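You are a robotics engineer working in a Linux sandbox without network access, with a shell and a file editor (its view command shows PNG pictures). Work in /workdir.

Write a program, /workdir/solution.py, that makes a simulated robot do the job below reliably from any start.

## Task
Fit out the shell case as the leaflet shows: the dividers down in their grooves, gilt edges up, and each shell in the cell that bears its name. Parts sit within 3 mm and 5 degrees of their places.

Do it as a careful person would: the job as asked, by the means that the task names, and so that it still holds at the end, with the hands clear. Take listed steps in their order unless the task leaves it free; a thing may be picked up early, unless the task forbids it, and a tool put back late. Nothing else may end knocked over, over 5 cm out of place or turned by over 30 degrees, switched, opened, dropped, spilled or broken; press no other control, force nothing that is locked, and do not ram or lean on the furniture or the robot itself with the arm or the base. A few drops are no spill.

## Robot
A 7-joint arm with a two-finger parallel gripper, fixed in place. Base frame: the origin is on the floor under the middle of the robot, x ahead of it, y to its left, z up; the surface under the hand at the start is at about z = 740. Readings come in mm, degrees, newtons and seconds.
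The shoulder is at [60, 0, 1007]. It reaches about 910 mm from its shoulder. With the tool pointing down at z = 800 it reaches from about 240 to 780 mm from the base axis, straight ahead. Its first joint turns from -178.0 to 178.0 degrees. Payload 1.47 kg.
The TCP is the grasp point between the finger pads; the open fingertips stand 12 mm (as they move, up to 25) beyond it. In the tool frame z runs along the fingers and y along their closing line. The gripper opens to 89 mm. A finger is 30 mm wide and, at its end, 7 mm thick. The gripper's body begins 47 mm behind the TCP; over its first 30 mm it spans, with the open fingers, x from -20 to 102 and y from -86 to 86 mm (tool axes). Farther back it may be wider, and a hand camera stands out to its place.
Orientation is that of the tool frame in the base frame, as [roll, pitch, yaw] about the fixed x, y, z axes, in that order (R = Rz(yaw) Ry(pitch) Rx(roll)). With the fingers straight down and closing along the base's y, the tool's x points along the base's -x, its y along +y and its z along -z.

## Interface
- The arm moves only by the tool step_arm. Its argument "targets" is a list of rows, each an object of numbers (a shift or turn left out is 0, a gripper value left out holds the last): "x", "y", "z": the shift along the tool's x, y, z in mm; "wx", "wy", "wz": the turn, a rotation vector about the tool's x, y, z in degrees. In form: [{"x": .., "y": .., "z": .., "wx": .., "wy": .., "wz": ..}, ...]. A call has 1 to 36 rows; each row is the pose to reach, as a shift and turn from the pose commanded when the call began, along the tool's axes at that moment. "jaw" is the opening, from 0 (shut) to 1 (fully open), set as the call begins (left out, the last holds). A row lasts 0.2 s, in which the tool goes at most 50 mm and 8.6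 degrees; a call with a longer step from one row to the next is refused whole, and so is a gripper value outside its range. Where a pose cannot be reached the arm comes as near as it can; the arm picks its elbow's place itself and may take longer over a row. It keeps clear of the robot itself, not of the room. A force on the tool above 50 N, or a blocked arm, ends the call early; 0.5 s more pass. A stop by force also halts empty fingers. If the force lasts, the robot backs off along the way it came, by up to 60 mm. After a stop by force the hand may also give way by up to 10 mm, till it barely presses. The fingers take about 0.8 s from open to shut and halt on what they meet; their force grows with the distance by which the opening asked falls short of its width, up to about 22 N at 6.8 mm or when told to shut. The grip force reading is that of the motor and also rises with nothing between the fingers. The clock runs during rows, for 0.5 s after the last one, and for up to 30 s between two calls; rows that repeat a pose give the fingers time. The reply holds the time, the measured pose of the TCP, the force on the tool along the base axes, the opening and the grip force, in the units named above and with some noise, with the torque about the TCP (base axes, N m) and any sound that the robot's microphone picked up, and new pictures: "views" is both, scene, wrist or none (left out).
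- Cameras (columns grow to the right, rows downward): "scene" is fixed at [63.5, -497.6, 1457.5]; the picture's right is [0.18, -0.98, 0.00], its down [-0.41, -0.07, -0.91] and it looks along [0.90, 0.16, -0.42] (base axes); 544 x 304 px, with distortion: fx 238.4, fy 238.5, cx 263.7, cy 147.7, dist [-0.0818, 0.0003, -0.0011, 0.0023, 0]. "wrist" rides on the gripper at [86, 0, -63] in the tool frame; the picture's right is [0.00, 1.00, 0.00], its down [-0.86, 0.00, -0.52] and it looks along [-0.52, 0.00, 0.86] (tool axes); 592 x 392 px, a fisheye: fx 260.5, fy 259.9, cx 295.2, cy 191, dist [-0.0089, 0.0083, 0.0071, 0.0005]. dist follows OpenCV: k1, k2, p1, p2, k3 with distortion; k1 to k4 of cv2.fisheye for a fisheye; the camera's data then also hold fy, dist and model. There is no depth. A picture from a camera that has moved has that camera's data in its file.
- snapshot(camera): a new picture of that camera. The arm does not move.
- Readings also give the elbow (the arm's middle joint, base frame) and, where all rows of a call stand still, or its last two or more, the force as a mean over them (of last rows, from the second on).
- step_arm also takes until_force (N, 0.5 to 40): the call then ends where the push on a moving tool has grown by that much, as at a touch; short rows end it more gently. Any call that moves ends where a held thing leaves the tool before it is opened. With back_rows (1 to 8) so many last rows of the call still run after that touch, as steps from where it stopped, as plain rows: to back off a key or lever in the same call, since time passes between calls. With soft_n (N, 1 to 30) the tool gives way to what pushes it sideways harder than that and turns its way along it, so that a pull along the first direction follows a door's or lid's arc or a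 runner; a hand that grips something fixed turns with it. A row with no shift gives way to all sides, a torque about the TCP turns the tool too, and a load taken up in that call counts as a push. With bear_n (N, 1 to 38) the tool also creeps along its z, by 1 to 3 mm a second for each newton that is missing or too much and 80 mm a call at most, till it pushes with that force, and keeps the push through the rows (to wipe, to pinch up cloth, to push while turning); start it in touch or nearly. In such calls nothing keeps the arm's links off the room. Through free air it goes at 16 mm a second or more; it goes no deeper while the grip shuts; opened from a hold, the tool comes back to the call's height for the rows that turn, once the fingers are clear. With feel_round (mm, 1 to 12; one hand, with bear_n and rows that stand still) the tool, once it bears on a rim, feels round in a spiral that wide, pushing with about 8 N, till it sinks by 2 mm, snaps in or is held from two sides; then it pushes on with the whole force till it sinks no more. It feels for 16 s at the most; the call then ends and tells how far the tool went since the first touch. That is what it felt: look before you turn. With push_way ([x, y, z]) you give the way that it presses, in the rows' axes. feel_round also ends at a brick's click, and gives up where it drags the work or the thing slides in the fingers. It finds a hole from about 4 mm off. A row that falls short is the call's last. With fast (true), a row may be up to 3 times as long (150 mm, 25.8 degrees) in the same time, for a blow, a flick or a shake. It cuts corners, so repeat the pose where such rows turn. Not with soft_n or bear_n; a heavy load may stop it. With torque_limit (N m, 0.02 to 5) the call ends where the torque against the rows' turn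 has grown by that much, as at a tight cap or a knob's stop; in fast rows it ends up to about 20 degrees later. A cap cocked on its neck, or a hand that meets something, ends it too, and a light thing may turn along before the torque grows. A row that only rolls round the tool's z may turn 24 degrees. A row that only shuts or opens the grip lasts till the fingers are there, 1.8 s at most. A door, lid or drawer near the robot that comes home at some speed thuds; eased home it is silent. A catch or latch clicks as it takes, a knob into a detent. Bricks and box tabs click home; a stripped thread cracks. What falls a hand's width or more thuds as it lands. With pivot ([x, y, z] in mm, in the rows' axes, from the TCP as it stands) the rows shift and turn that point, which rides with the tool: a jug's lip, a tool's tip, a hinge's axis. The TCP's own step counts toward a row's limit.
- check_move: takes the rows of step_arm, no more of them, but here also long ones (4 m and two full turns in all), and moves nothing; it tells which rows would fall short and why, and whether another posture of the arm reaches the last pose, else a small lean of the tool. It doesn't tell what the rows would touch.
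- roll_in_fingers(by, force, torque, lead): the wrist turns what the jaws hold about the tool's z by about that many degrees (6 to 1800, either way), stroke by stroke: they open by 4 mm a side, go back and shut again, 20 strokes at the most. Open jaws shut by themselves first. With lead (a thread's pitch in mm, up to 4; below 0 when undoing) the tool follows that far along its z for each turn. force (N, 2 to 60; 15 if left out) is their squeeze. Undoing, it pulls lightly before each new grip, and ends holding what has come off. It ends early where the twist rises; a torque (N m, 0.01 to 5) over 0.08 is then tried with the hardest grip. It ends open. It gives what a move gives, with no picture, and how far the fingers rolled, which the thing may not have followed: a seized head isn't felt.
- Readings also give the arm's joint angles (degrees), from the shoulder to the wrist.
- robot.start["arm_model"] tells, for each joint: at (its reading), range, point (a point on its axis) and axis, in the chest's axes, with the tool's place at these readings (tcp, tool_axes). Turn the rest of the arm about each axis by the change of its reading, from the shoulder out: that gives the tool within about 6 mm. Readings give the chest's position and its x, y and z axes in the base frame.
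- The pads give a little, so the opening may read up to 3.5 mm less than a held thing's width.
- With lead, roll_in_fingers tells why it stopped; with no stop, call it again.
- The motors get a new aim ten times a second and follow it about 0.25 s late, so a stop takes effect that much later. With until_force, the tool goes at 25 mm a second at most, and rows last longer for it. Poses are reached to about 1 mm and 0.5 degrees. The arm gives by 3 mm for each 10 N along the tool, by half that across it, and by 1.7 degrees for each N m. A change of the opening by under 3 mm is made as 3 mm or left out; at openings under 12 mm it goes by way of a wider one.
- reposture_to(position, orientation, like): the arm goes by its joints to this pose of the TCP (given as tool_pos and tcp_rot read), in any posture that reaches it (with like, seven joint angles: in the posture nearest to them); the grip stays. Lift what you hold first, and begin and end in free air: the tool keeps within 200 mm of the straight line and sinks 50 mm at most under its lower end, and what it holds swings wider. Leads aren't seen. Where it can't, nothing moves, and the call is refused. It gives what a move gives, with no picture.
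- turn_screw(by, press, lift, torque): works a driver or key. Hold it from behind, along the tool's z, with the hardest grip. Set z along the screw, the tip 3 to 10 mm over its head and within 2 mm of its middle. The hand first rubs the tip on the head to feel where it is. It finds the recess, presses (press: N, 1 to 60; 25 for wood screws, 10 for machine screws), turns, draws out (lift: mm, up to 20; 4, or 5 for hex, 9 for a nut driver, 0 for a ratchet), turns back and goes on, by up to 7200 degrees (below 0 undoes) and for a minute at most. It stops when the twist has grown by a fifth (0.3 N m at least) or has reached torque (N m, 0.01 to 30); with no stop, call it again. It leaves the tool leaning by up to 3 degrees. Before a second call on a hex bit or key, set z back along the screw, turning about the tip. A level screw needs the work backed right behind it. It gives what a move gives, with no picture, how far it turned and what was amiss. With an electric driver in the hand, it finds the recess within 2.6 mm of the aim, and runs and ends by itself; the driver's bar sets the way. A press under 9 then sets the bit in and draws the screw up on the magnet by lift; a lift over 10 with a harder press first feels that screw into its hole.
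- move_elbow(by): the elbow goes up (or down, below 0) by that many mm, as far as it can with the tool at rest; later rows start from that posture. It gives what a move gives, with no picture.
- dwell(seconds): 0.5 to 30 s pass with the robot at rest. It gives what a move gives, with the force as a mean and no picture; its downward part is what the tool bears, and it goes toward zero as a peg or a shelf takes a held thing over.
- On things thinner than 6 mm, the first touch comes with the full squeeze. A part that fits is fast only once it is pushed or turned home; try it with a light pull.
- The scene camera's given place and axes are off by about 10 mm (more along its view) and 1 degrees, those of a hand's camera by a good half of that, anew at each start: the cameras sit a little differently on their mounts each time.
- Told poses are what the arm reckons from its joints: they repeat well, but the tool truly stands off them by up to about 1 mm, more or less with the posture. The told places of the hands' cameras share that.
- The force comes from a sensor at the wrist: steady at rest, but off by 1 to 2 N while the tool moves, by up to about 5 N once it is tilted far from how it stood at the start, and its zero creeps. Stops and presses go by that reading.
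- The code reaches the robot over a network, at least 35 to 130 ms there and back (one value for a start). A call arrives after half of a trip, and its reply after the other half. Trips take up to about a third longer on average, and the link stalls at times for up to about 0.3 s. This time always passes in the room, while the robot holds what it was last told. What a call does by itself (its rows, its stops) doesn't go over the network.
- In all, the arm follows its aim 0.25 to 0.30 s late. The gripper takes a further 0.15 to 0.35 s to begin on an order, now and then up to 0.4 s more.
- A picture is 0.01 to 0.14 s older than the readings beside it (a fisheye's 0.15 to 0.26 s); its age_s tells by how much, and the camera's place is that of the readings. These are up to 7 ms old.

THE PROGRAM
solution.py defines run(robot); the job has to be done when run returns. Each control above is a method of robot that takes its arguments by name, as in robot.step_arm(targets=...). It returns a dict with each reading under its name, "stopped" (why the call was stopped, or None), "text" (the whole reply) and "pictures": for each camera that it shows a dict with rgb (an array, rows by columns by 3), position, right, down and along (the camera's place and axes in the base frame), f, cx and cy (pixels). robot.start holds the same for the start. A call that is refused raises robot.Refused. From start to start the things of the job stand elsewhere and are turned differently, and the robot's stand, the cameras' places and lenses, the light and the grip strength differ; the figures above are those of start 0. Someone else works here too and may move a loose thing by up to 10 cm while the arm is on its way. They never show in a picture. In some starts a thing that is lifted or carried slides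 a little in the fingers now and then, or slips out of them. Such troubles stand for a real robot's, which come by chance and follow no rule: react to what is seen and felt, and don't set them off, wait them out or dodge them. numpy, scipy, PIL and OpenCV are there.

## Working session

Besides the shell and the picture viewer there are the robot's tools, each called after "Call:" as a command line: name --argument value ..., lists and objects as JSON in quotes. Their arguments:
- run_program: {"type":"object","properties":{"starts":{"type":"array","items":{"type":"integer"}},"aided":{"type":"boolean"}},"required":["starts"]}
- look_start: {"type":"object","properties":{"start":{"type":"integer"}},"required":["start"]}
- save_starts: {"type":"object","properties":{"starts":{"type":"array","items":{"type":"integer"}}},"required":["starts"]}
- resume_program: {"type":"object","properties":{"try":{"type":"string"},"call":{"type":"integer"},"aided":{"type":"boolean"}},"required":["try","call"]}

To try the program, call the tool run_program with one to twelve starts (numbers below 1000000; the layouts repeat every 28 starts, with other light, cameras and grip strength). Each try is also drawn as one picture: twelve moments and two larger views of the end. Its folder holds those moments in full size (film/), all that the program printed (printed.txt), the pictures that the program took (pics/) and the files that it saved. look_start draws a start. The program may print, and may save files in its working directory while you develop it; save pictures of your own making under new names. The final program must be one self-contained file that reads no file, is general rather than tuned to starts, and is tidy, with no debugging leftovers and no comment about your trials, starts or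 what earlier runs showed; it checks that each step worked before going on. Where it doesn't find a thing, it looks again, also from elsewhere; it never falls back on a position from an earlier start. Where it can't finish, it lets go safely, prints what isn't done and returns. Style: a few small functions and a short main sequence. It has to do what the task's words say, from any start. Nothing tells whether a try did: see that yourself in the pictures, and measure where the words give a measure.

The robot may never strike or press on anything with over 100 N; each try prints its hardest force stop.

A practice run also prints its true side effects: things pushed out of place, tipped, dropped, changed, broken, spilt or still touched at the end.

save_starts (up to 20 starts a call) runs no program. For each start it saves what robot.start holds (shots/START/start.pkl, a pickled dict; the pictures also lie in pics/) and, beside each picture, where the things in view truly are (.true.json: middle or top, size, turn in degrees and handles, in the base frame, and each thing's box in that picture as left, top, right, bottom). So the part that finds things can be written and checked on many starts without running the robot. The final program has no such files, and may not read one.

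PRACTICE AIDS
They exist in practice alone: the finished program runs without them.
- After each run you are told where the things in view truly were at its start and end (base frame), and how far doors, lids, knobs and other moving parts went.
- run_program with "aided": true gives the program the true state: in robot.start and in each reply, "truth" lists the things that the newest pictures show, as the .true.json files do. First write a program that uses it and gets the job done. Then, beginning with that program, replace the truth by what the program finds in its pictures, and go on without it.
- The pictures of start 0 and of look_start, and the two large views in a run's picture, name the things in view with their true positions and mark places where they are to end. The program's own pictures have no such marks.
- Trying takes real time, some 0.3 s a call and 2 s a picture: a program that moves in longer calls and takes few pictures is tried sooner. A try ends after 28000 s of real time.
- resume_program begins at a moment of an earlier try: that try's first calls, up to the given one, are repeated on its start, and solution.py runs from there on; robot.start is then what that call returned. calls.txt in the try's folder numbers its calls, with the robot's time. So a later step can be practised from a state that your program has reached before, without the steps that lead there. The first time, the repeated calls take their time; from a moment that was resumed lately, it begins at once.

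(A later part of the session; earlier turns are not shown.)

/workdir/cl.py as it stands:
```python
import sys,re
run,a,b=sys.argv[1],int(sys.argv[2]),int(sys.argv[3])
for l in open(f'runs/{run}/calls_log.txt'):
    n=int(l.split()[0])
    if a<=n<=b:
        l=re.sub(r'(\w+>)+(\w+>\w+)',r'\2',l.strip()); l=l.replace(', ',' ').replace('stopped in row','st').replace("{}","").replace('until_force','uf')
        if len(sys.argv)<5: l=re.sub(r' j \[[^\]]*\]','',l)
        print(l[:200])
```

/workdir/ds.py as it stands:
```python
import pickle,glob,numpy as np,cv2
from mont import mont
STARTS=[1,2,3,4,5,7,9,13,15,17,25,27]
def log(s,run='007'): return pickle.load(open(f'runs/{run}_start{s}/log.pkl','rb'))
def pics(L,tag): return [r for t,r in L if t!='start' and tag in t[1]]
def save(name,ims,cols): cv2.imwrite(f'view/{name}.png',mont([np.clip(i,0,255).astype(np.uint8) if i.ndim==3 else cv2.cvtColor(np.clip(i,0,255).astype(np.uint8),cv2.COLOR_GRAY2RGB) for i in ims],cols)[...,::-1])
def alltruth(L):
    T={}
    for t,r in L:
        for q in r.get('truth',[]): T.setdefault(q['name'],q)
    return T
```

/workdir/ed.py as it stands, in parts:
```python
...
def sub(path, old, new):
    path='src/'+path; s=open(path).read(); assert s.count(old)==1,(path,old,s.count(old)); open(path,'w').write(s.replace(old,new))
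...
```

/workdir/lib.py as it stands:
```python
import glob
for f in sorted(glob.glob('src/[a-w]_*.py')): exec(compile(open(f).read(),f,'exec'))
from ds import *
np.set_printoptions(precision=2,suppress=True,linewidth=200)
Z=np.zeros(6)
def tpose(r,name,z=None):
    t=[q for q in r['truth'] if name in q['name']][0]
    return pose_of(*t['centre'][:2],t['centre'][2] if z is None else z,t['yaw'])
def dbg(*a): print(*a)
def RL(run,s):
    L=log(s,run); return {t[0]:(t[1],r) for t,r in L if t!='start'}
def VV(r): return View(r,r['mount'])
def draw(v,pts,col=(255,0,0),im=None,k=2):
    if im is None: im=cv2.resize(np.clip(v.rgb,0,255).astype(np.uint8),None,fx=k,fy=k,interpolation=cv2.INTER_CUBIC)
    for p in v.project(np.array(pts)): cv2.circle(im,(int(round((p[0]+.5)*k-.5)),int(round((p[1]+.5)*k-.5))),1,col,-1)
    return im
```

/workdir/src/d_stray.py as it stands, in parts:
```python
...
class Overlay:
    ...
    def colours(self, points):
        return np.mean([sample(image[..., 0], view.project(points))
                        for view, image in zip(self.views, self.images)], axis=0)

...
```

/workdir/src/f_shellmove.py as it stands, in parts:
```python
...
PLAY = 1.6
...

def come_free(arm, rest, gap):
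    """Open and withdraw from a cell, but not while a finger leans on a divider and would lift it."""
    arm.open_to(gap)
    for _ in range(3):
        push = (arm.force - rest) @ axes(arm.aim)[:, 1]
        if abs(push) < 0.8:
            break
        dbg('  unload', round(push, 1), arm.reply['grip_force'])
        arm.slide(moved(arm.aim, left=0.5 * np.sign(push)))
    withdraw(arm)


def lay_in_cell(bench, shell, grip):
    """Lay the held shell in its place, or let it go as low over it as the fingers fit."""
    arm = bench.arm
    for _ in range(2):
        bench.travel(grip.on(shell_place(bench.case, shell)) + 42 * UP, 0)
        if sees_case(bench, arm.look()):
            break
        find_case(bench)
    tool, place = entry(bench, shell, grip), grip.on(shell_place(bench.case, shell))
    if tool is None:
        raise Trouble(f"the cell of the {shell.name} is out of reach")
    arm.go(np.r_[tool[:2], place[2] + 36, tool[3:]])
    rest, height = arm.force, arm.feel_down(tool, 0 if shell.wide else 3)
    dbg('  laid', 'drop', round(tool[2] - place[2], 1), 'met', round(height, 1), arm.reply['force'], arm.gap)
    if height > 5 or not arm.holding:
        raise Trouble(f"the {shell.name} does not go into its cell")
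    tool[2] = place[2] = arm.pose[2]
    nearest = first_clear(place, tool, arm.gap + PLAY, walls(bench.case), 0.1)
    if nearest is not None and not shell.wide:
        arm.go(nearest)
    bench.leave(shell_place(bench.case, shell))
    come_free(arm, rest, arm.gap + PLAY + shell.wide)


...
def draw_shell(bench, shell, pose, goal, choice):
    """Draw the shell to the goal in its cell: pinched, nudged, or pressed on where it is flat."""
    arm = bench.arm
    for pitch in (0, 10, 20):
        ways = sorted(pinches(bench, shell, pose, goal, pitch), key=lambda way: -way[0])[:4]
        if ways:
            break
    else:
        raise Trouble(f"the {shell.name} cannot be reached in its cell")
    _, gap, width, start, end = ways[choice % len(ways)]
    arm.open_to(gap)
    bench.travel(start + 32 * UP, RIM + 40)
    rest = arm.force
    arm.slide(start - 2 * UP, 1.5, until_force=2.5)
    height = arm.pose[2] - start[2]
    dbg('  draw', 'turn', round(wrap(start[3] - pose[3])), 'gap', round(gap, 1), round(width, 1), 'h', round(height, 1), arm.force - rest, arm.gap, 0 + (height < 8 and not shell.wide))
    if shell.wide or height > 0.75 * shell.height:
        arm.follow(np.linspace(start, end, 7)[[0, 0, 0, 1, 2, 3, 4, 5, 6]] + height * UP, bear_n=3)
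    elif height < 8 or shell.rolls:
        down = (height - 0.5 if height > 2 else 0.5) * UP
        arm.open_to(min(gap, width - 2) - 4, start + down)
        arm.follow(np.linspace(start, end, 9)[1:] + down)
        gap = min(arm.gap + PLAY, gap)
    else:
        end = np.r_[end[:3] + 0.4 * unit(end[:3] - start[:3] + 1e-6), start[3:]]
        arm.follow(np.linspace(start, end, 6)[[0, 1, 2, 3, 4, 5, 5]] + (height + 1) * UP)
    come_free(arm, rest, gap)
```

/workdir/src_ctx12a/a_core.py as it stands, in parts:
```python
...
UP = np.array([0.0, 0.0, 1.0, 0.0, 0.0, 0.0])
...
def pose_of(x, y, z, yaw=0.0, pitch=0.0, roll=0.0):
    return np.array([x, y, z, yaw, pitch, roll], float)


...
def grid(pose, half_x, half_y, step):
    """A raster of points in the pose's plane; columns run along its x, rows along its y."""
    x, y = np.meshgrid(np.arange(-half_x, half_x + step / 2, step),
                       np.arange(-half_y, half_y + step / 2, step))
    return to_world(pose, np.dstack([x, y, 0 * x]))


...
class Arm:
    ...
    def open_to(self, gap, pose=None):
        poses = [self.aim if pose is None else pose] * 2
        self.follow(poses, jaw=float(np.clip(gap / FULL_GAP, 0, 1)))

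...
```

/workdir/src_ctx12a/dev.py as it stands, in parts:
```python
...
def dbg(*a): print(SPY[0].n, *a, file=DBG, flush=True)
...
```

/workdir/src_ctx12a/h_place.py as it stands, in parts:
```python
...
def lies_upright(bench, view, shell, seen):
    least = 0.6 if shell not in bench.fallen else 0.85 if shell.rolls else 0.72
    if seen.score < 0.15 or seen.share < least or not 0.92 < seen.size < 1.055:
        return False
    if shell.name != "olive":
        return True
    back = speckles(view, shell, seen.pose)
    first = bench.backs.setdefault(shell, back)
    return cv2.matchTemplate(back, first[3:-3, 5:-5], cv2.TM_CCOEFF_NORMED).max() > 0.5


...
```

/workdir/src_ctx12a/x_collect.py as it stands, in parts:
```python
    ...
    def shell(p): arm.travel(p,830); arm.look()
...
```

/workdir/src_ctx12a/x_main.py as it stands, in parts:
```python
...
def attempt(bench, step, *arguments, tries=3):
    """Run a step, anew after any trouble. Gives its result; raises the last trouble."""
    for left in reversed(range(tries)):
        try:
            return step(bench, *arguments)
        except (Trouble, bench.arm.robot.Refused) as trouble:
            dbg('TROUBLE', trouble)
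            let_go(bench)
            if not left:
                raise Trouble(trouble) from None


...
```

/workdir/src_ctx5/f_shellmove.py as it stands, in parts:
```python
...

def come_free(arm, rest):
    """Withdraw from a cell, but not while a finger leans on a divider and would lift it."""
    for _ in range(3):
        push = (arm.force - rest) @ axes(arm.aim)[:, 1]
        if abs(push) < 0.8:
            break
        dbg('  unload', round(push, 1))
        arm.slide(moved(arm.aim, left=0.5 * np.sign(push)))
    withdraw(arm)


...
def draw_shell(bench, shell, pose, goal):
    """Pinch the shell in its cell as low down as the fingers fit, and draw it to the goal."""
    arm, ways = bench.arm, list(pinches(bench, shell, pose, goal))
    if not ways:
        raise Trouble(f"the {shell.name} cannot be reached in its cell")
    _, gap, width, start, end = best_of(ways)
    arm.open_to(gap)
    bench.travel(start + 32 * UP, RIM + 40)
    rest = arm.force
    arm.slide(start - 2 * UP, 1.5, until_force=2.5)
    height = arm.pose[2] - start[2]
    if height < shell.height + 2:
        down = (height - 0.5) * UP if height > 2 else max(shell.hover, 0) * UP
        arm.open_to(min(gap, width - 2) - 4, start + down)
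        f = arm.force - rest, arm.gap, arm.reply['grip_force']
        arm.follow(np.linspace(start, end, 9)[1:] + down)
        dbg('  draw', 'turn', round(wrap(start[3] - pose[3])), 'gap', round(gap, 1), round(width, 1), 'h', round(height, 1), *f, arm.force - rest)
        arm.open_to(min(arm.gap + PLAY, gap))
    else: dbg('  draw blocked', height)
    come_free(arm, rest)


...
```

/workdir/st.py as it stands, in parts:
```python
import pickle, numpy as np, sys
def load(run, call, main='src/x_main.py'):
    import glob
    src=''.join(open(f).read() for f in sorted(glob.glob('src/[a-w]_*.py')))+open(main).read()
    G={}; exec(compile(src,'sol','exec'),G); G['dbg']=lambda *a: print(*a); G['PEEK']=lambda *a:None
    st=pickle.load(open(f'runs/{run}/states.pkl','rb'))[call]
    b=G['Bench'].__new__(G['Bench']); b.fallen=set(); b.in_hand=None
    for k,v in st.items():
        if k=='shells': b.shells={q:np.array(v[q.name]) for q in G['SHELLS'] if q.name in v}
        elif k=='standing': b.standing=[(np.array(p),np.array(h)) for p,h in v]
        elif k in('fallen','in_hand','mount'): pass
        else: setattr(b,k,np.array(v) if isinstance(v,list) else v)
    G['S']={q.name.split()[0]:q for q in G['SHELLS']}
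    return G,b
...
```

View /workdir/view/a.png

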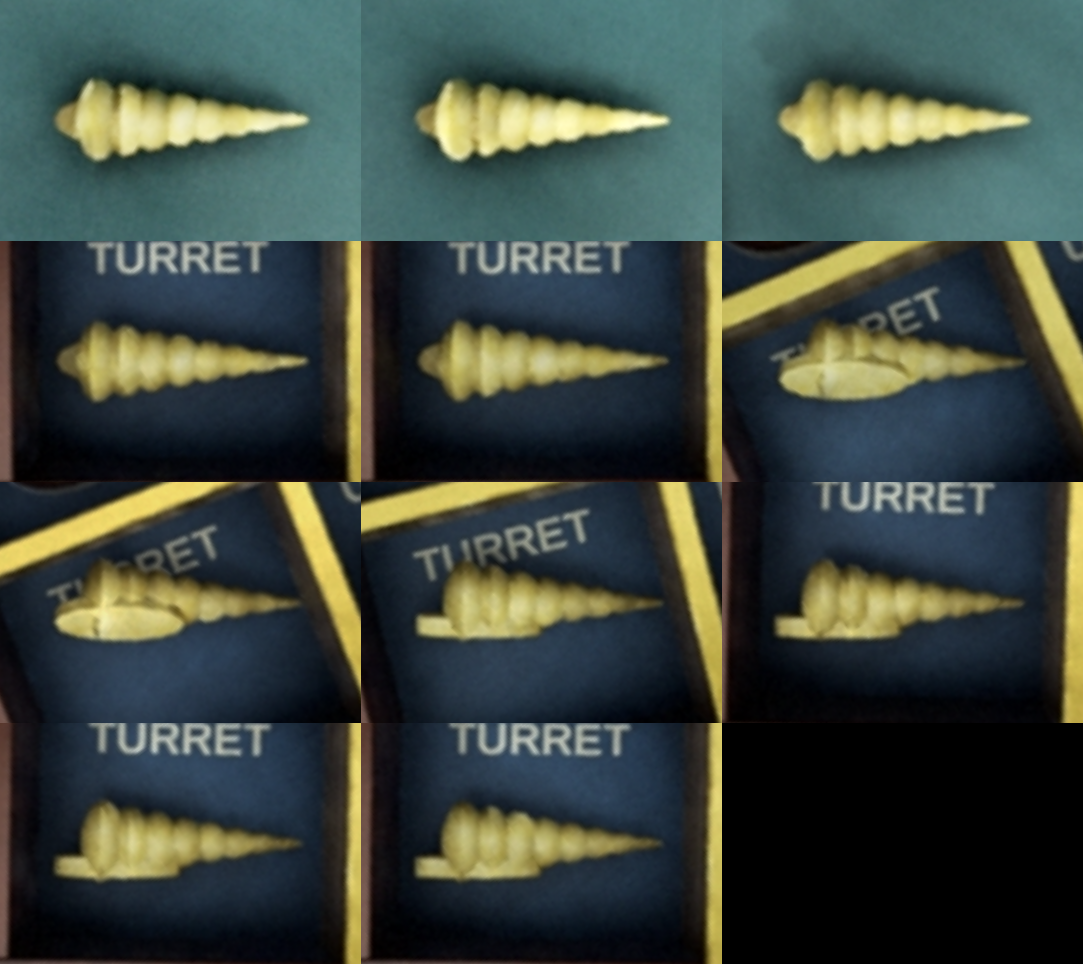

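```bash
cd /workdir && sed -n 129,200p runs/052_start333/dbg.txt | grep -v LIE; python cl.py 052_start333 705 752 | grep -v "look_from"
```

```text
685 ROUND
693  see turret [0.61, 1.0, 0.98] [433.1 279.3 746.7 270.1]
693 OFF turret [ 0.6 -1. ] -0.5
700  see cowrie [0.32, 1.0, 0.96] [502.7 280.4 746.7 270.8]
700 OFF cowrie [ 0.2 -0.2] 0.2
705  see scallop [0.42, 0.93, 1.0] [571.7 281.4 746.7 273.7]
705 OFF scallop [-0.2 -0.3] 3.2
709   draw turn 90 gap 42.4 54.4 h 8.6 [0.1 0.2 0.5] 43.1 0
711   unload -3.4 15.3
713 LOST 1178.0 draw_shell>come_free>withdraw [571.3 281.  791.3  -1.1  -0.1   0.1] gap 42.8
718  see scallop [0.42, 0.89, 1.0] [572.3 280.3 746.7 276.2]
718 OFF scallop [-0.2 -0.5] 5.8
722   draw turn 72 gap 41.7 53.7 h 8.4 [-0.2  0.2  1. ] 42.0 0
730  see scallop [0.41, 0.89, 1.0] [571.8 279.8 746.7 276.1]
730 OFF scallop [ 0.4 -1.1] 5.6
734   draw turn 54 gap 40.5 52.5 h 8.9 [-0.4  0.1  1. ] 40.9 0
736 LOST 1221.6 draw_shell>come_free>open_to [576.3 278.2 781.1 -37.3  -0.   -0.2] gap 40.9
742  see scallop [0.4, 0.89, 1.01] [571.2 279.3 746.7 274.1]
742 OFF scallop [ 1.1 -0.9] 3.7
746   draw turn -126 gap 39.5 52.5 h 9.3 [-0.6  0.1  0.6] 40.0 0
748   unload 3.1 9.6
749 LOST 1248.1 place_shell>draw_shell>come_free [575.  278.9 778.9 142.6  -0.1   0. ] gap 39.5
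755  see scallop [0.39, 0.93, 1.01] [571.6 279.3 746.7 631.2]
755 OFF scallop [ 0.7 -0.7] 0.8
762  see urchin [0.55, 1.0, 0.98] [433.8 199.1 746.7 630.8]
762 OFF urchin [-1.3 -1.5] 0.4
769  see starfish [0.52, 0.9, 1.01] [503.9 199.6 746.7 630.4]
769 OFF starfish [1.2 0.3] -0.1
776  see olive [0.4, 0.95, 0.97] [435.3 116.6 746.7 271. ]
776 OFF olive [ 0.3 -0.7] 0.5
783  see whelk [0.6, 1.0, 1.0] [573.6 197.  746.7 270.5]
783 OFF whelk [1.7 0.7] 0.2
790  see moon snail [0.54, 0.89, 0.95] [504.3 118.  746.7 270.5]
790 OFF moon snail [-0.6 -0.2] 0.1
797  see cockle [0.61, 0.86, 0.99] [575.5 118.8 746.7 269.6]
797 OFF cockle [-0.9  1.9] -0.8
804 pressed 0.2
812 pressed 0.4
812 ROUND
817  see turret [0.67, 0.61, 0.98] [449.7 271.7 746.7 607.5]
823  see turret [0.55, 0.64, 0.98] [449.7 271.2 746.7 248.7]
823 OFF turret [ 7.7 14.6] -21.6
828   draw turn 0 gap 11.4 17.4 h 13.8 [-0.1  0.2  0.3] 11.2 0
836  see turret [0.6, 0.64, 0.96] [444.4 273.1 746.7 256.1]
836 OFF turret [5.7 9.4] -14.3
841   draw turn 0 gap 21.4 17.4 h -0.3 [-0.5 -0.5  0.6] 21.6 1
850  see turret [0.56, 0.71, 0.96] [433.  278.1 746.7 272. ]
856  see turret [0.6, 0.71, 0.96] [432.9 278.4 746.7 271.5]
856 OFF turret [ 0.6 -1.7] 1.1
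863  see cowrie [0.28, 0.98, 0.96] [501.9 279.4 746.7 272.3]
863 OFF cowrie [ 0.4 -1. ] 1.8
868  see scallop [0.39, 0.93, 1.01] [571.4 279.3 746.7 631.1]
868 OFF scallop [ 0.7 -0.7] 0.6
875  see urchin [0.56, 1.0, 0.97] [433.5 198.8 746.7 270.9]
706 1164.4 draw_shell>open_to [512.6 249.1 827.5 28.8 14.9 0.2] e [-0.4 -0.2 0.4 -0.0] F [0.0 0.3 -0.5] [-0.02 -0.06 -0.01] g 42.8 0.1 {'jaw': 0.47617603577388345}
707 1166.2 draw_shell>travel [572.2 281.5 814.9 3.6 -0.2 0.0] e [0.5 0.0 0.9 -0.1] F [-0.6 0.2 -0.6] [-0.03 -0.12 0.0] g 42.8 0.1 
708 1167.0 draw_shell>travel [571.7 281.0 801.6 3.7 -0.1 0.0] e [-0.0 -0.5 0.7 -0.0] F [-0.2 0.1 -0.3] [-0.01 -0.06 -0.01] g 42.8 0.0 
709 1171.1 place_shell>draw_shell [571.4 281.3 777.5 3.7 -0.1 0.0] e [-0.3 -0.1 6.1 -0.0] F [-0.1 0.3 0.2] [-0.03 -0.07 0.01] g 43.1 0.6 {'uf': 2.5} st 18: the force on the tool changed by as much
710 1174.1 place_shell>draw_shell [573.1 281.7 776.9 -0.9 0.2 0.0] e [0.8 0.6 -0.6 0.1] F [0.0 0.2 5.6] [-0.14 -0.08 0.0] g 43.7 1.7 {'bear_n': 3}
711 1175.7 come_free>open_to [573.2 281.2 779.3 -1.0 0.3 0.2] e [0.1 -0.5 2.4 -0.1] F [-3.8 -3.2 12.4] [-0.14 0.06 -0.02] g 39.2 15.3 {'jaw': 0.47617603577388345}
712 1177.0 draw_shell>come_free [573.3 281.3 776.2 -1.1 -0.0 0.1] e [0.2 0.1 -0.7 -0.2] F [0.1 0.0 5.2] [-0.03 -0.1 0.01] g 45.1 1.6 
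713 1178.0 come_free>withdraw [571.3 281.0 791.3 -1.1 -0.1 0.1] e [-1.8 -0.2 -22.7 -0.2] F [-0.5 0.3 -0.5] [-0.04 -0.11 -0.01] g 42.8 0.1  st 3: the held thing left the tool; the commande
714 1179.8 locate_shell>open_to [571.3 281.1 791.4 -1.0 -0.0 0.1] e [-1.8 -0.1 0.1 -0.1] F [-0.2 0.0 -0.5] [-0.01 -0.05 0.0] g 89.3 0.2 {'jaw': 1.0}
719 1187.2 draw_shell>open_to [511.4 248.8 826.7 28.8 14.9 0.2] e [-1.3 -0.3 -0.0 0.1] F [-0.2 0.3 -0.6] [-0.02 -0.08 -0.03] g 42.0 0.0 {'jaw': 0.46903384796960107}
720 1189.3 draw_shell>travel [570.8 280.0 814.0 -11.7 -0.3 0.1] e [-1.4 0.1 0.0 0.1] F [-0.3 -0.1 -0.5] [0.01 -0.1 -0.01] g 42.0 0.0 
721 1190.1 draw_shell>travel [570.7 279.7 801.3 -11.7 -0.2 0.1] e [-1.5 -0.2 0.3 0.1] F [-0.3 0.2 -0.4] [-0.03 -0.09 0.0] g 42.0 0.0 
722 1194.5 place_shell>draw_shell [571.5 280.4 777.4 -11.7 -0.2 0.1] e [-0.6 0.5 5.9 0.1] F [-0.5 0.4 0.6] [-0.06 -0.09 -0.01] g 42.0 0.3 {'uf': 2.5} st 19: the force on the tool changed by as much
723 1196.9 place_shell>draw_shell [572.8 280.0 776.7 -19.7 0.1 -0.0] e [-0.2 0.4 -0.7 -0.1] F [0.1 0.3 2.7] [-0.02 -0.1 0.01] g 42.3 1.5 {'bear_n': 3}
724 1197.9 come_free>open_to [572.7 280.0 776.7 -19.7 0.1 -0.0] e [-0.1 0.0 0.0 0.0] F [0.0 0.8 2.6] [-0.09 -0.11 -0.01] g 42.3 1.7 {'jaw': 0.46903384796960107}
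725 1199.3 come_free>withdraw [571.9 279.6 811.8 -19.7 -0.0 -0.0] e [-0.9 -0.4 -2.2 0.0] F [-0.3 0.5 -0.3] [-0.08 -0.1 -0.01] g 42.0 0.1 
726 1201.1 locate_shell>open_to [572.1 279.7 812.1 -19.7 -0.0 -0.0] e [-0.7 -0.3 -1.9 0.0] F [-0.3 0.7 -0.6] [-0.11 -0.1 -0.01] g 88.5 0.1 {'jaw': 1.0}
731 1210.0 draw_shell>open_to [513.4 248.1 825.0 28.6 14.7 0.2] e [-0.2 -0.1 -1.3 -0.1] F [-0.3 0.4 -0.3] [-0.05 -0.11 -0.04] g 40.9 0.1 {'jaw': 0.45511849749654065}
732 1212.7 draw_shell>travel [573.7 277.7 812.1 -29.9 -0.3 -0.0] e [-0.5 -0.0 -1.9 0.0] F [-0.3 0.4 -0.1] [-0.05 -0.09 -0.02] g 40.9 0.1 
733 1213.5 draw_shell>travel [573.9 277.9 799.3 -29.8 -0.3 -0.0] e [-0.3 0.2 -1.9 0.1] F [0.1 0.2 -0.6] [-0.04 -0.04 -0.01] g 40.9 0.1 
734 1217.6 place_shell>draw_shell [574.7 278.2 778.1 -29.8 -0.3 0.1] e [0.5 0.5 6.5 0.1] F [-0.3 0.3 0.4] [0.01 -0.09 0.01] g 40.9 0.4 {'uf': 2.5} st 18: the force on the tool changed by as much
735 1220.5 place_shell>draw_shell [575.7 278.3 777.7 -37.3 -0.0 -0.1] e [0.1 0.2 -0.4 0.2] F [-0.9 -0.2 3.2] [-0.12 -0.04 -0.01] g 42.0 2.6 {'bear_n': 3}
736 1221.6 come_free>open_to [576.3 278.2 781.1 -37.3 -0.0 -0.2] e [0.6 -0.1 3.4 0.0] F [0.0 0.1 -0.3] [-0.01 -0.05 0.01] g 40.9 0.1 {'jaw': 0.45511849749654065} st 1: the held thing left the tool; th
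737 1223.0 come_free>withdraw [576.1 278.4 817.5 -37.3 -0.0 -0.1] e [0.4 0.1 3.5 0.0] F [-0.2 0.1 -0.1] [-0.01 -0.08 -0.01] g 40.9 0.1 
738 1224.6 locate_shell>open_to [576.3 278.6 817.9 -37.3 -0.0 -0.0] e [0.6 0.3 3.9 0.0] F [0.2 -0.1 -0.5] [0.02 -0.03 -0.01] g 88.8 0.1 {'jaw': 1.0}
743 1232.8 draw_shell>open_to [513.7 248.0 830.6 28.7 15.0 -0.2] e [0.2 0.1 2.6 0.0] F [-0.3 0.2 -0.5] [-0.01 -0.1 -0.03] g 40.0 0.0 {'jaw': 0.44388254244036085}
744 1236.8 draw_shell>travel [574.4 277.0 817.0 148.1 0.1 -0.3] e [0.9 -0.1 3.0 -0.0] F [-0.4 0.3 -0.5] [-0.04 -0.11 -0.02] g 40.0 0.1 
745 1237.6 draw_shell>travel [574.1 277.2 803.9 148.0 0.1 -0.3] e [0.6 0.1 2.7 -0.1] F [0.0 0.1 0.0] [-0.02 -0.07 0.0] g 40.0 0.1 
746 1242.3 place_shell>draw_shell [575.1 277.1 778.5 148.0 0.1 -0.3] e [1.5 0.0 5.5 -0.1] F [-0.6 0.2 0.6] [-0.04 -0.15 0.0] g 40.0 0.5 {'uf': 2.5} st 20: the force on the tool changed by as much
747 1245.2 place_shell>draw_shell [575.5 278.6 778.0 142.5 -0.1 0.2] e [0.7 0.0 -0.5 -0.1] F [-1.0 -1.3 3.0] [-0.07 -0.02 0.0] g 40.9 2.6 {'bear_n': 3}
748 1247.1 come_free>open_to [575.2 278.7 779.1 142.6 -0.1 -0.1] e [-0.3 0.1 1.1 0.1] F [-2.9 -1.6 8.5] [-0.09 -0.03 0.01] g 38.9 9.6 {'jaw': 0.44388254244036085}
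749 1248.1 draw_shell>come_free [575.0 278.9 778.9 142.6 -0.1 0.0] e [-0.2 0.7 0.9 0.1] F [-0.2 0.1 -0.6] [0.0 -0.08 0.0] g 39.5 0.0  st 1: the held thing left the tool; the commande
750 1249.3 come_free>withdraw [574.8 278.2 815.3 142.6 -0.1 -0.1] e [-0.7 -0.3 1.3 0.1] F [-0.2 0.3 -0.4] [-0.05 -0.08 -0.02] g 39.5 0.1 
751 1251.1 locate_shell>open_to [574.9 278.2 815.3 142.6 -0.1 -0.1] e [-0.6 -0.3 1.3 0.1] F [-0.1 0.0 -0.2] [-0.01 -0.08 -0.01] g 88.8 0.1 {'jaw': 1.0}
```

```bash
cd /workdir && python - <<'E'
from lib import *
L=RL('052',333)
ims=[]
for k in sorted(L):
    if 690<k<820:
        v=VV(L[k][1]); pose=pose_of(433,279,746.7,270)
        im=np.clip(v.colours(grid(pose+9*UP,50,45,0.5)),0,255).astype(np.uint8)[::-1].copy()
        cv2.putText(im,str(k),(3,15),0,0.5,(255,255,255)); ims.append(im)
save('a',ims,6)
E
python cl.py 052_start333 797 818
```

```text
797 1301.5 look_from>look [510.0 104.1 827.1 13.0 15.1 0.0] e [-0.2 0.5 0.2 0.0] F [0.2 0.5 -0.7] [-0.06 -0.06 -0.03] g 88.8 0.1 
798 1304.1 pressed_home>open_to [510.2 103.8 827.0 13.0 15.1 0.0] e [-0.0 0.2 0.1 0.0] F [0.1 0.5 -0.5] [-0.08 -0.07 -0.02] g 0.0 21.3 {'jaw': 0.0}
799 1304.9 pressed_home>travel [510.4 102.9 850.3 13.0 15.1 0.0] e [0.2 -0.7 0.3 0.0] F [0.2 -0.1 -0.5] [0.0 -0.05 -0.01] g 0.0 21.4 
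800 1306.1 pressed_home>travel [517.1 157.9 850.1 0.4 10.0 0.2] e [0.0 -0.2 0.1 0.0] F [0.3 0.4 -0.5] [-0.06 -0.03 -0.02] g 0.0 21.0 
801 1307.1 pressed_home>travel [517.4 157.8 816.1 0.5 10.0 0.3] e [0.3 -0.3 0.3 0.1] F [0.3 0.2 -0.7] [-0.03 -0.05 -0.01] g 0.0 21.4 
802 1308.5 pressed_home>feel_down [517.5 158.2 806.0 0.5 10.1 0.3] e [0.4 0.1 0.2 0.1] F [0.1 0.1 -0.7] [-0.01 -0.07 0.0] g 0.0 21.0 {'uf': 8}
803 1310.7 pressed_home>feel_down [518.1 158.8 801.0 0.5 10.0 0.3] e [1.0 0.7 5.2 0.1] F [-0.4 0.3 0.4] [-0.06 -0.08 -0.02] g 0.0 22.3 {'uf': 8} st 7: the force on the tool changed by as much a
804 1311.8 pressed_home>withdraw [517.6 158.7 813.9 0.5 10.1 0.3] e [0.5 0.6 -0.1 0.1] F [0.1 0.3 -0.6] [-0.03 -0.05 -0.02] g 0.0 21.8 
805 1312.9 pressed_home>open_to [517.5 158.6 813.6 0.5 10.1 0.3] e [0.4 0.5 -0.4 0.1] F [0.2 0.5 -0.5] [-0.07 -0.04 -0.03] g 0.0 21.8 {'jaw': 0.0}
806 1313.7 pressed_home>travel [516.4 158.7 848.9 0.5 10.1 0.3] e [-0.7 0.6 -1.1 0.1] F [-0.3 0.3 -0.8] [-0.04 -0.12 -0.01] g 0.0 21.4 
807 1318.3 pressed_home>travel [512.8 222.9 849.6 144.4 21.8 -0.1] e [-0.6 0.0 -0.4 0.0] F [-0.8 -0.1 -1.0] [0.04 -0.1 -0.04] g 0.0 21.7 
808 1320.0 pressed_home>travel [512.6 239.2 849.5 180.1 24.9 0.2] e [0.2 0.1 -0.5 -0.3] F [-0.6 0.1 -0.2] [0.0 -0.13 -0.01] g 0.0 21.8 
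809 1321.0 pressed_home>travel [512.0 239.3 817.0 180.6 25.1 0.1] e [-0.4 0.2 -0.6 0.2] F [-0.5 0.3 -0.5] [-0.03 -0.1 0.01] g 0.0 21.4 
810 1322.4 pressed_home>feel_down [512.7 239.4 807.0 180.6 25.0 0.1] e [0.3 0.3 -0.6 0.2] F [-0.4 -0.2 -0.4] [0.02 -0.09 -0.02] g 0.0 21.5 {'uf': 8}
811 1324.5 pressed_home>feel_down [513.1 239.9 803.0 180.6 25.0 0.1] e [0.7 0.8 5.4 0.2] F [-0.6 0.0 0.7] [-0.02 -0.1 0.0] g 0.0 22.0 {'uf': 8} st 7: the force on the tool changed by as much a
812 1325.2 pressed_home>withdraw [512.6 239.6 813.3 180.6 25.0 0.1] e [0.2 0.5 -0.7 0.2] F [-0.5 0.1 -0.3] [-0.01 -0.11 0.0] g 0.0 21.5 
813 1327.3 locate_shell>open_to [513.1 239.1 813.2 180.2 25.0 0.1] e [0.7 0.0 -0.8 -0.2] F [-0.8 -0.1 -0.6] [0.04 -0.11 -0.01] g 88.5 0.0 {'jaw': 1.0}
814 1328.0 look_from>travel [511.8 238.7 849.2 180.1 24.9 0.1] e [-0.6 -0.4 -0.8 -0.3] F [-0.3 -0.2 -1.2] [0.02 -0.02 -0.02] g 88.5 0.1 
815 1332.7 look_from>travel [380.5 238.5 848.7 36.8 15.0 0.0] e [0.4 -0.0 -1.3 0.1] F [-0.2 0.3 -0.7] [-0.02 -0.1 -0.02] g 88.5 0.1 
816 1333.5 look_from>travel [380.8 238.6 826.8 36.9 15.0 0.0] e [0.7 0.1 -0.1 0.2] F [-0.2 0.2 -0.6] [-0.02 -0.1 -0.02] g 88.5 0.0 
817 1334.5 look_from>look [380.6 238.3 826.8 36.9 15.0 0.0] e [0.3 -0.3 -0.1 0.1] F [0.1 0.1 -0.6] [0.0 -0.06 -0.01] g 88.5 0.1 
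818 1335.8 look_from>travel [380.5 239.0 849.6 36.9 15.0 0.0] e [0.2 0.4 -0.4 0.1] F [-0.1 0.3 -0.9] [-0.01 -0.09 -0.02] g 88.5 0.1 
```

View /workdir/view/a.png

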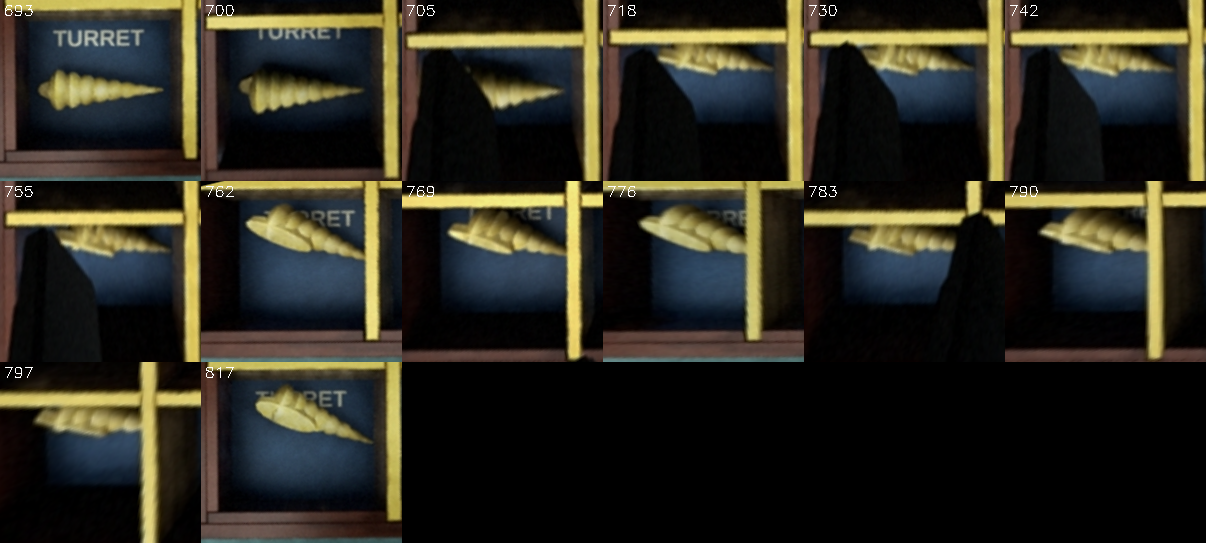

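```bash
cd /workdir && python - <<'E'
import glob,re,collections,numpy as np
D=collections.defaultdict(list)
for f in sorted(glob.glob('runs/0[345]*/dbg.txt')):
    if int(f.split('/')[1][:3])<36: continue
    ls=open(f).read().split('\n')
    for a,b in zip(ls,ls[1:]):
        m=re.match(r'(\d+)  see (.*?) \[([\d., ]+)\] \[(.*)\]',a)
        if m and 'LIE' in b and 'upright' in b:
            sc=eval(m[3]); p=[float(x) for x in m[4].split()]
            D[m[2],p[2]>743].append((sc[1],sc[2],f.split('/')[1],m[1],b.split('upright')[1]))
for k in sorted(D):
    v=sorted(D[k]); s=np.array([x[0] for x in v])
    print(k,len(v),np.percentile(s,[1,5,25,50]).round(2),[(x[0],x[2][:3]+x[2][9:],x[3]) for x in v[:6]])
E
```

```text
('cockle', False) 44 [1. 1. 1. 1.] [(1.0, '036300', '536'), (1.0, '036301', '412'), (1.0, '036302', '433'), (1.0, '036303', '547'), (1.0, '036309', '495'), (1.0, '036309', '550')]
('cockle', True) 100 [0.8  0.82 0.84 0.85] [(0.78, '052332', '717'), (0.8, '052334', '584'), (0.81, '052334', '255'), (0.82, '036304', '309'), (0.82, '036304', '607'), (0.82, '036304', '686')]
('cowrie', False) 45 [0.95 0.98 1.   1.  ] [(0.94, '052333', '320'), (0.96, '039313', '400'), (0.98, '041322', '309'), (0.99, '041330', '462'), (0.99, '036301', '326'), (0.99, '052341', '539')]
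('cowrie', True) 158 [0.79 0.88 0.92 0.96] [(0.76, '041322', '369'), (0.78, '052332', '480'), (0.79, '052332', '493'), (0.81, '036309', '656'), (0.82, '036302', '479'), (0.86, '036302', '543')]
('moon snail', False) 47 [0.75 0.82 0.88 0.94] [(0.75, '041322', '582'), (0.76, '036300', '566'), (0.81, '052332', '327'), (0.85, '041328', '542'), (0.86, '041322', '559'), (0.86, '052342', '515')]
('moon snail', True) 105 [0.71 0.72 0.81 0.86] [(0.7, '036310', '645'), (0.71, '036310', '712'), (0.71, '036310', '511'), (0.72, '052338', '460'), (0.72, '036304', '701'), (0.72, '052332', '348')]
('olive', False) 45 [0.95 0.95 0.96 0.98] [(0.95, '039312', '1517'), (0.95, '052335', '456'), (0.95, '041328', '486'), (0.96, '036303', '575'), (0.96, '041321', '238'), (0.96, '041327', '494')]
('olive', True) 106 [0.92 0.94 0.96 0.98] [(0.92, '052336', '747'), (0.92, '052334', '589'), (0.94, '041329', '512'), (0.94, '052336', '479'), (0.94, '036308', '645'), (0.94, '036306', '559')]
('scallop', False) 53 [0.89 0.92 0.95 0.96] [(0.88, '036303', '309'), (0.9, '052332', '300'), (0.92, '036304', '356'), (0.92, '041330', '555'), (0.92, '041322', '280'), (0.94, '036309', '455')]
('scallop', True) 141 [0.83 0.85 0.88 0.89] [(0.78, '052335', '662'), (0.83, '052335', '650'), (0.83, '036306', '689'), (0.84, '039313', '536'), (0.84, '039315', '653'), (0.85, '052335', '508')]
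('starfish', False) 54 [0.92 0.93 0.94 0.94] [(0.91, '036308', '428'), (0.92, '052331', '377'), (0.92, '052332', '355'), (0.94, '039312', '1391'), (0.94, '039314', '382'), (0.94, '039314', '405')]
('starfish', True) 129 [0.82 0.87 0.89 0.9 ] [(0.81, '036310', '459'), (0.81, '052332', '402'), (0.85, '039313', '379'), (0.85, '052332', '737'), (0.86, '039315', '436'), (0.86, '041326', '412')]
('turret', False) 44 [0.95 0.98 0.99 1.  ] [(0.94, '039305', '237'), (0.96, '041317', '231'), (0.98, '036310', '247'), (0.98, '036311', '561'), (0.98, '039316', '238'), (0.98, '041328', '257')]
('turret', True) 110 [0.65 0.96 0.98 0.99] [(0.64, '052333', '836'), (0.64, '052333', '823'), (0.71, '052333', '856'), (0.72, '052333', '930'), (0.95, '036301', '517'), (0.96, '052335', '597')]
('urchin', False) 44 [1. 1. 1. 1.] [(1.0, '039312', '1434'), (1.0, '039319', '363'), (1.0, '041320', '360'), (1.0, '041321', '266'), (1.0, '041327', '407'), (1.0, '041330', '284')]
('urchin', True) 101 [0.86 0.86 0.9  0.91] [(0.85, '041328', '677'), (0.86, '039313', '566'), (0.86, '041328', '420'), (0.86, '039313', '659'), (0.86, '041328', '599'), (0.86, '052334', '418')]
('whelk', False) 46 [0.94 0.98 0.98 0.99] [(0.92, '039307', '348'), (0.96, '039316', '433'), (0.98, '039312', '378'), (0.98, '039319', '432'), (0.98, '041330', '527'), (0.98, '036306', '321')]
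('whelk', True) 136 [0.91 0.94 0.98 0.99] [(0.91, '036300', '633'), (0.91, '040313', '330'), (0.91, '041317', '446'), (0.91, '041328', '479'), (0.91, '041328', '622'), (0.92, '040313', '99')]
```

```bash
cd /workdir && python - <<'E'
from ed import *
sub('f_shellmove.py','''def come_free(arm, rest, gap):
    """Open and withdraw from a cell, but not while a finger leans on a divider and would lift it."""
    arm.open_to(gap)
''','''def come_free(arm, rest):
    """Withdraw from a cell, but not while a finger leans on a divider and would lift it."""
''')
sub('f_shellmove.py','''    come_free(arm, rest, arm.gap + PLAY + shell.wide)''','''    arm.open_to(arm.gap + PLAY + shell.wide)
    come_free(arm, rest)''')
sub('f_shellmove.py','''        gap = min(arm.gap + PLAY, gap)
''','''        arm.open_to(min(arm.gap + PLAY, gap))
''')
sub('f_shellmove.py','''    come_free(arm, rest, gap)''','''    come_free(arm, rest)''')
sub('h_place.py','''least = 0.6 if shell not in bench.fallen else 0.85 if shell.rolls else 0.72''','''least = 0.85 if shell.rolls else 0.72 if shell in bench.fallen else 0.6''')
E
grep -n come_free src/*.py; cat summ.py; cat dv.sh
```

```text
src/f_shellmove.py:117:def come_free(arm, rest):
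src/f_shellmove.py:150:    come_free(arm, rest)
src/f_shellmove.py:239:    come_free(arm, rest)
src/x_nudge.py:28:    come_free(arm, rest)
import sys,glob,re
for d in sorted(glob.glob(f'runs/{sys.argv[1]}_start*'),key=lambda d:int(d.split('start')[1])):
    L=open(d+'/dbg.txt').read().splitlines()
    last=open(d+'/calls_log.txt').read().splitlines()[-1].split()[:2]
    print('==',d[5:],last,'draws',sum(' draw ' in l for l in L),'lowers',sum(' lower ' in l for l in L),open(d+'/printed.txt').read().strip()[-200:])
    for l in L:
        if re.search('LOST|TILT|TROUBLE|NOTE',l) and not re.search('LOST.*(draw_shell|come_free)',l): print('   ',l.replace('the arm stopped on its way: stopped in row','st').replace('; the commanded pose is now the measured one','')[:150])
#!/bin/bash
grep -v "TILT\|held \|lower ()\|pressed\|TROUBLE dropped\|lower \[" runs/$1/dbg.txt | cut -c1-160 | head -${2:-60}
```

```bash
cd /workdir && python - <<'E'
from ed import *
sub('x_main.py','''        except (Trouble, bench.arm.robot.Refused) as trouble:
            dbg('TROUBLE', trouble)
''','''        except Exception as trouble:
            dbg('TROUBLE', trouble if isinstance(trouble, Trouble) else 'CRASH ' + traceback.format_exc())
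''')
E
./build.sh src/x_main.py; python -c "import ast;ast.parse(open('solution.py').read())"
```

```text
(no output)
```

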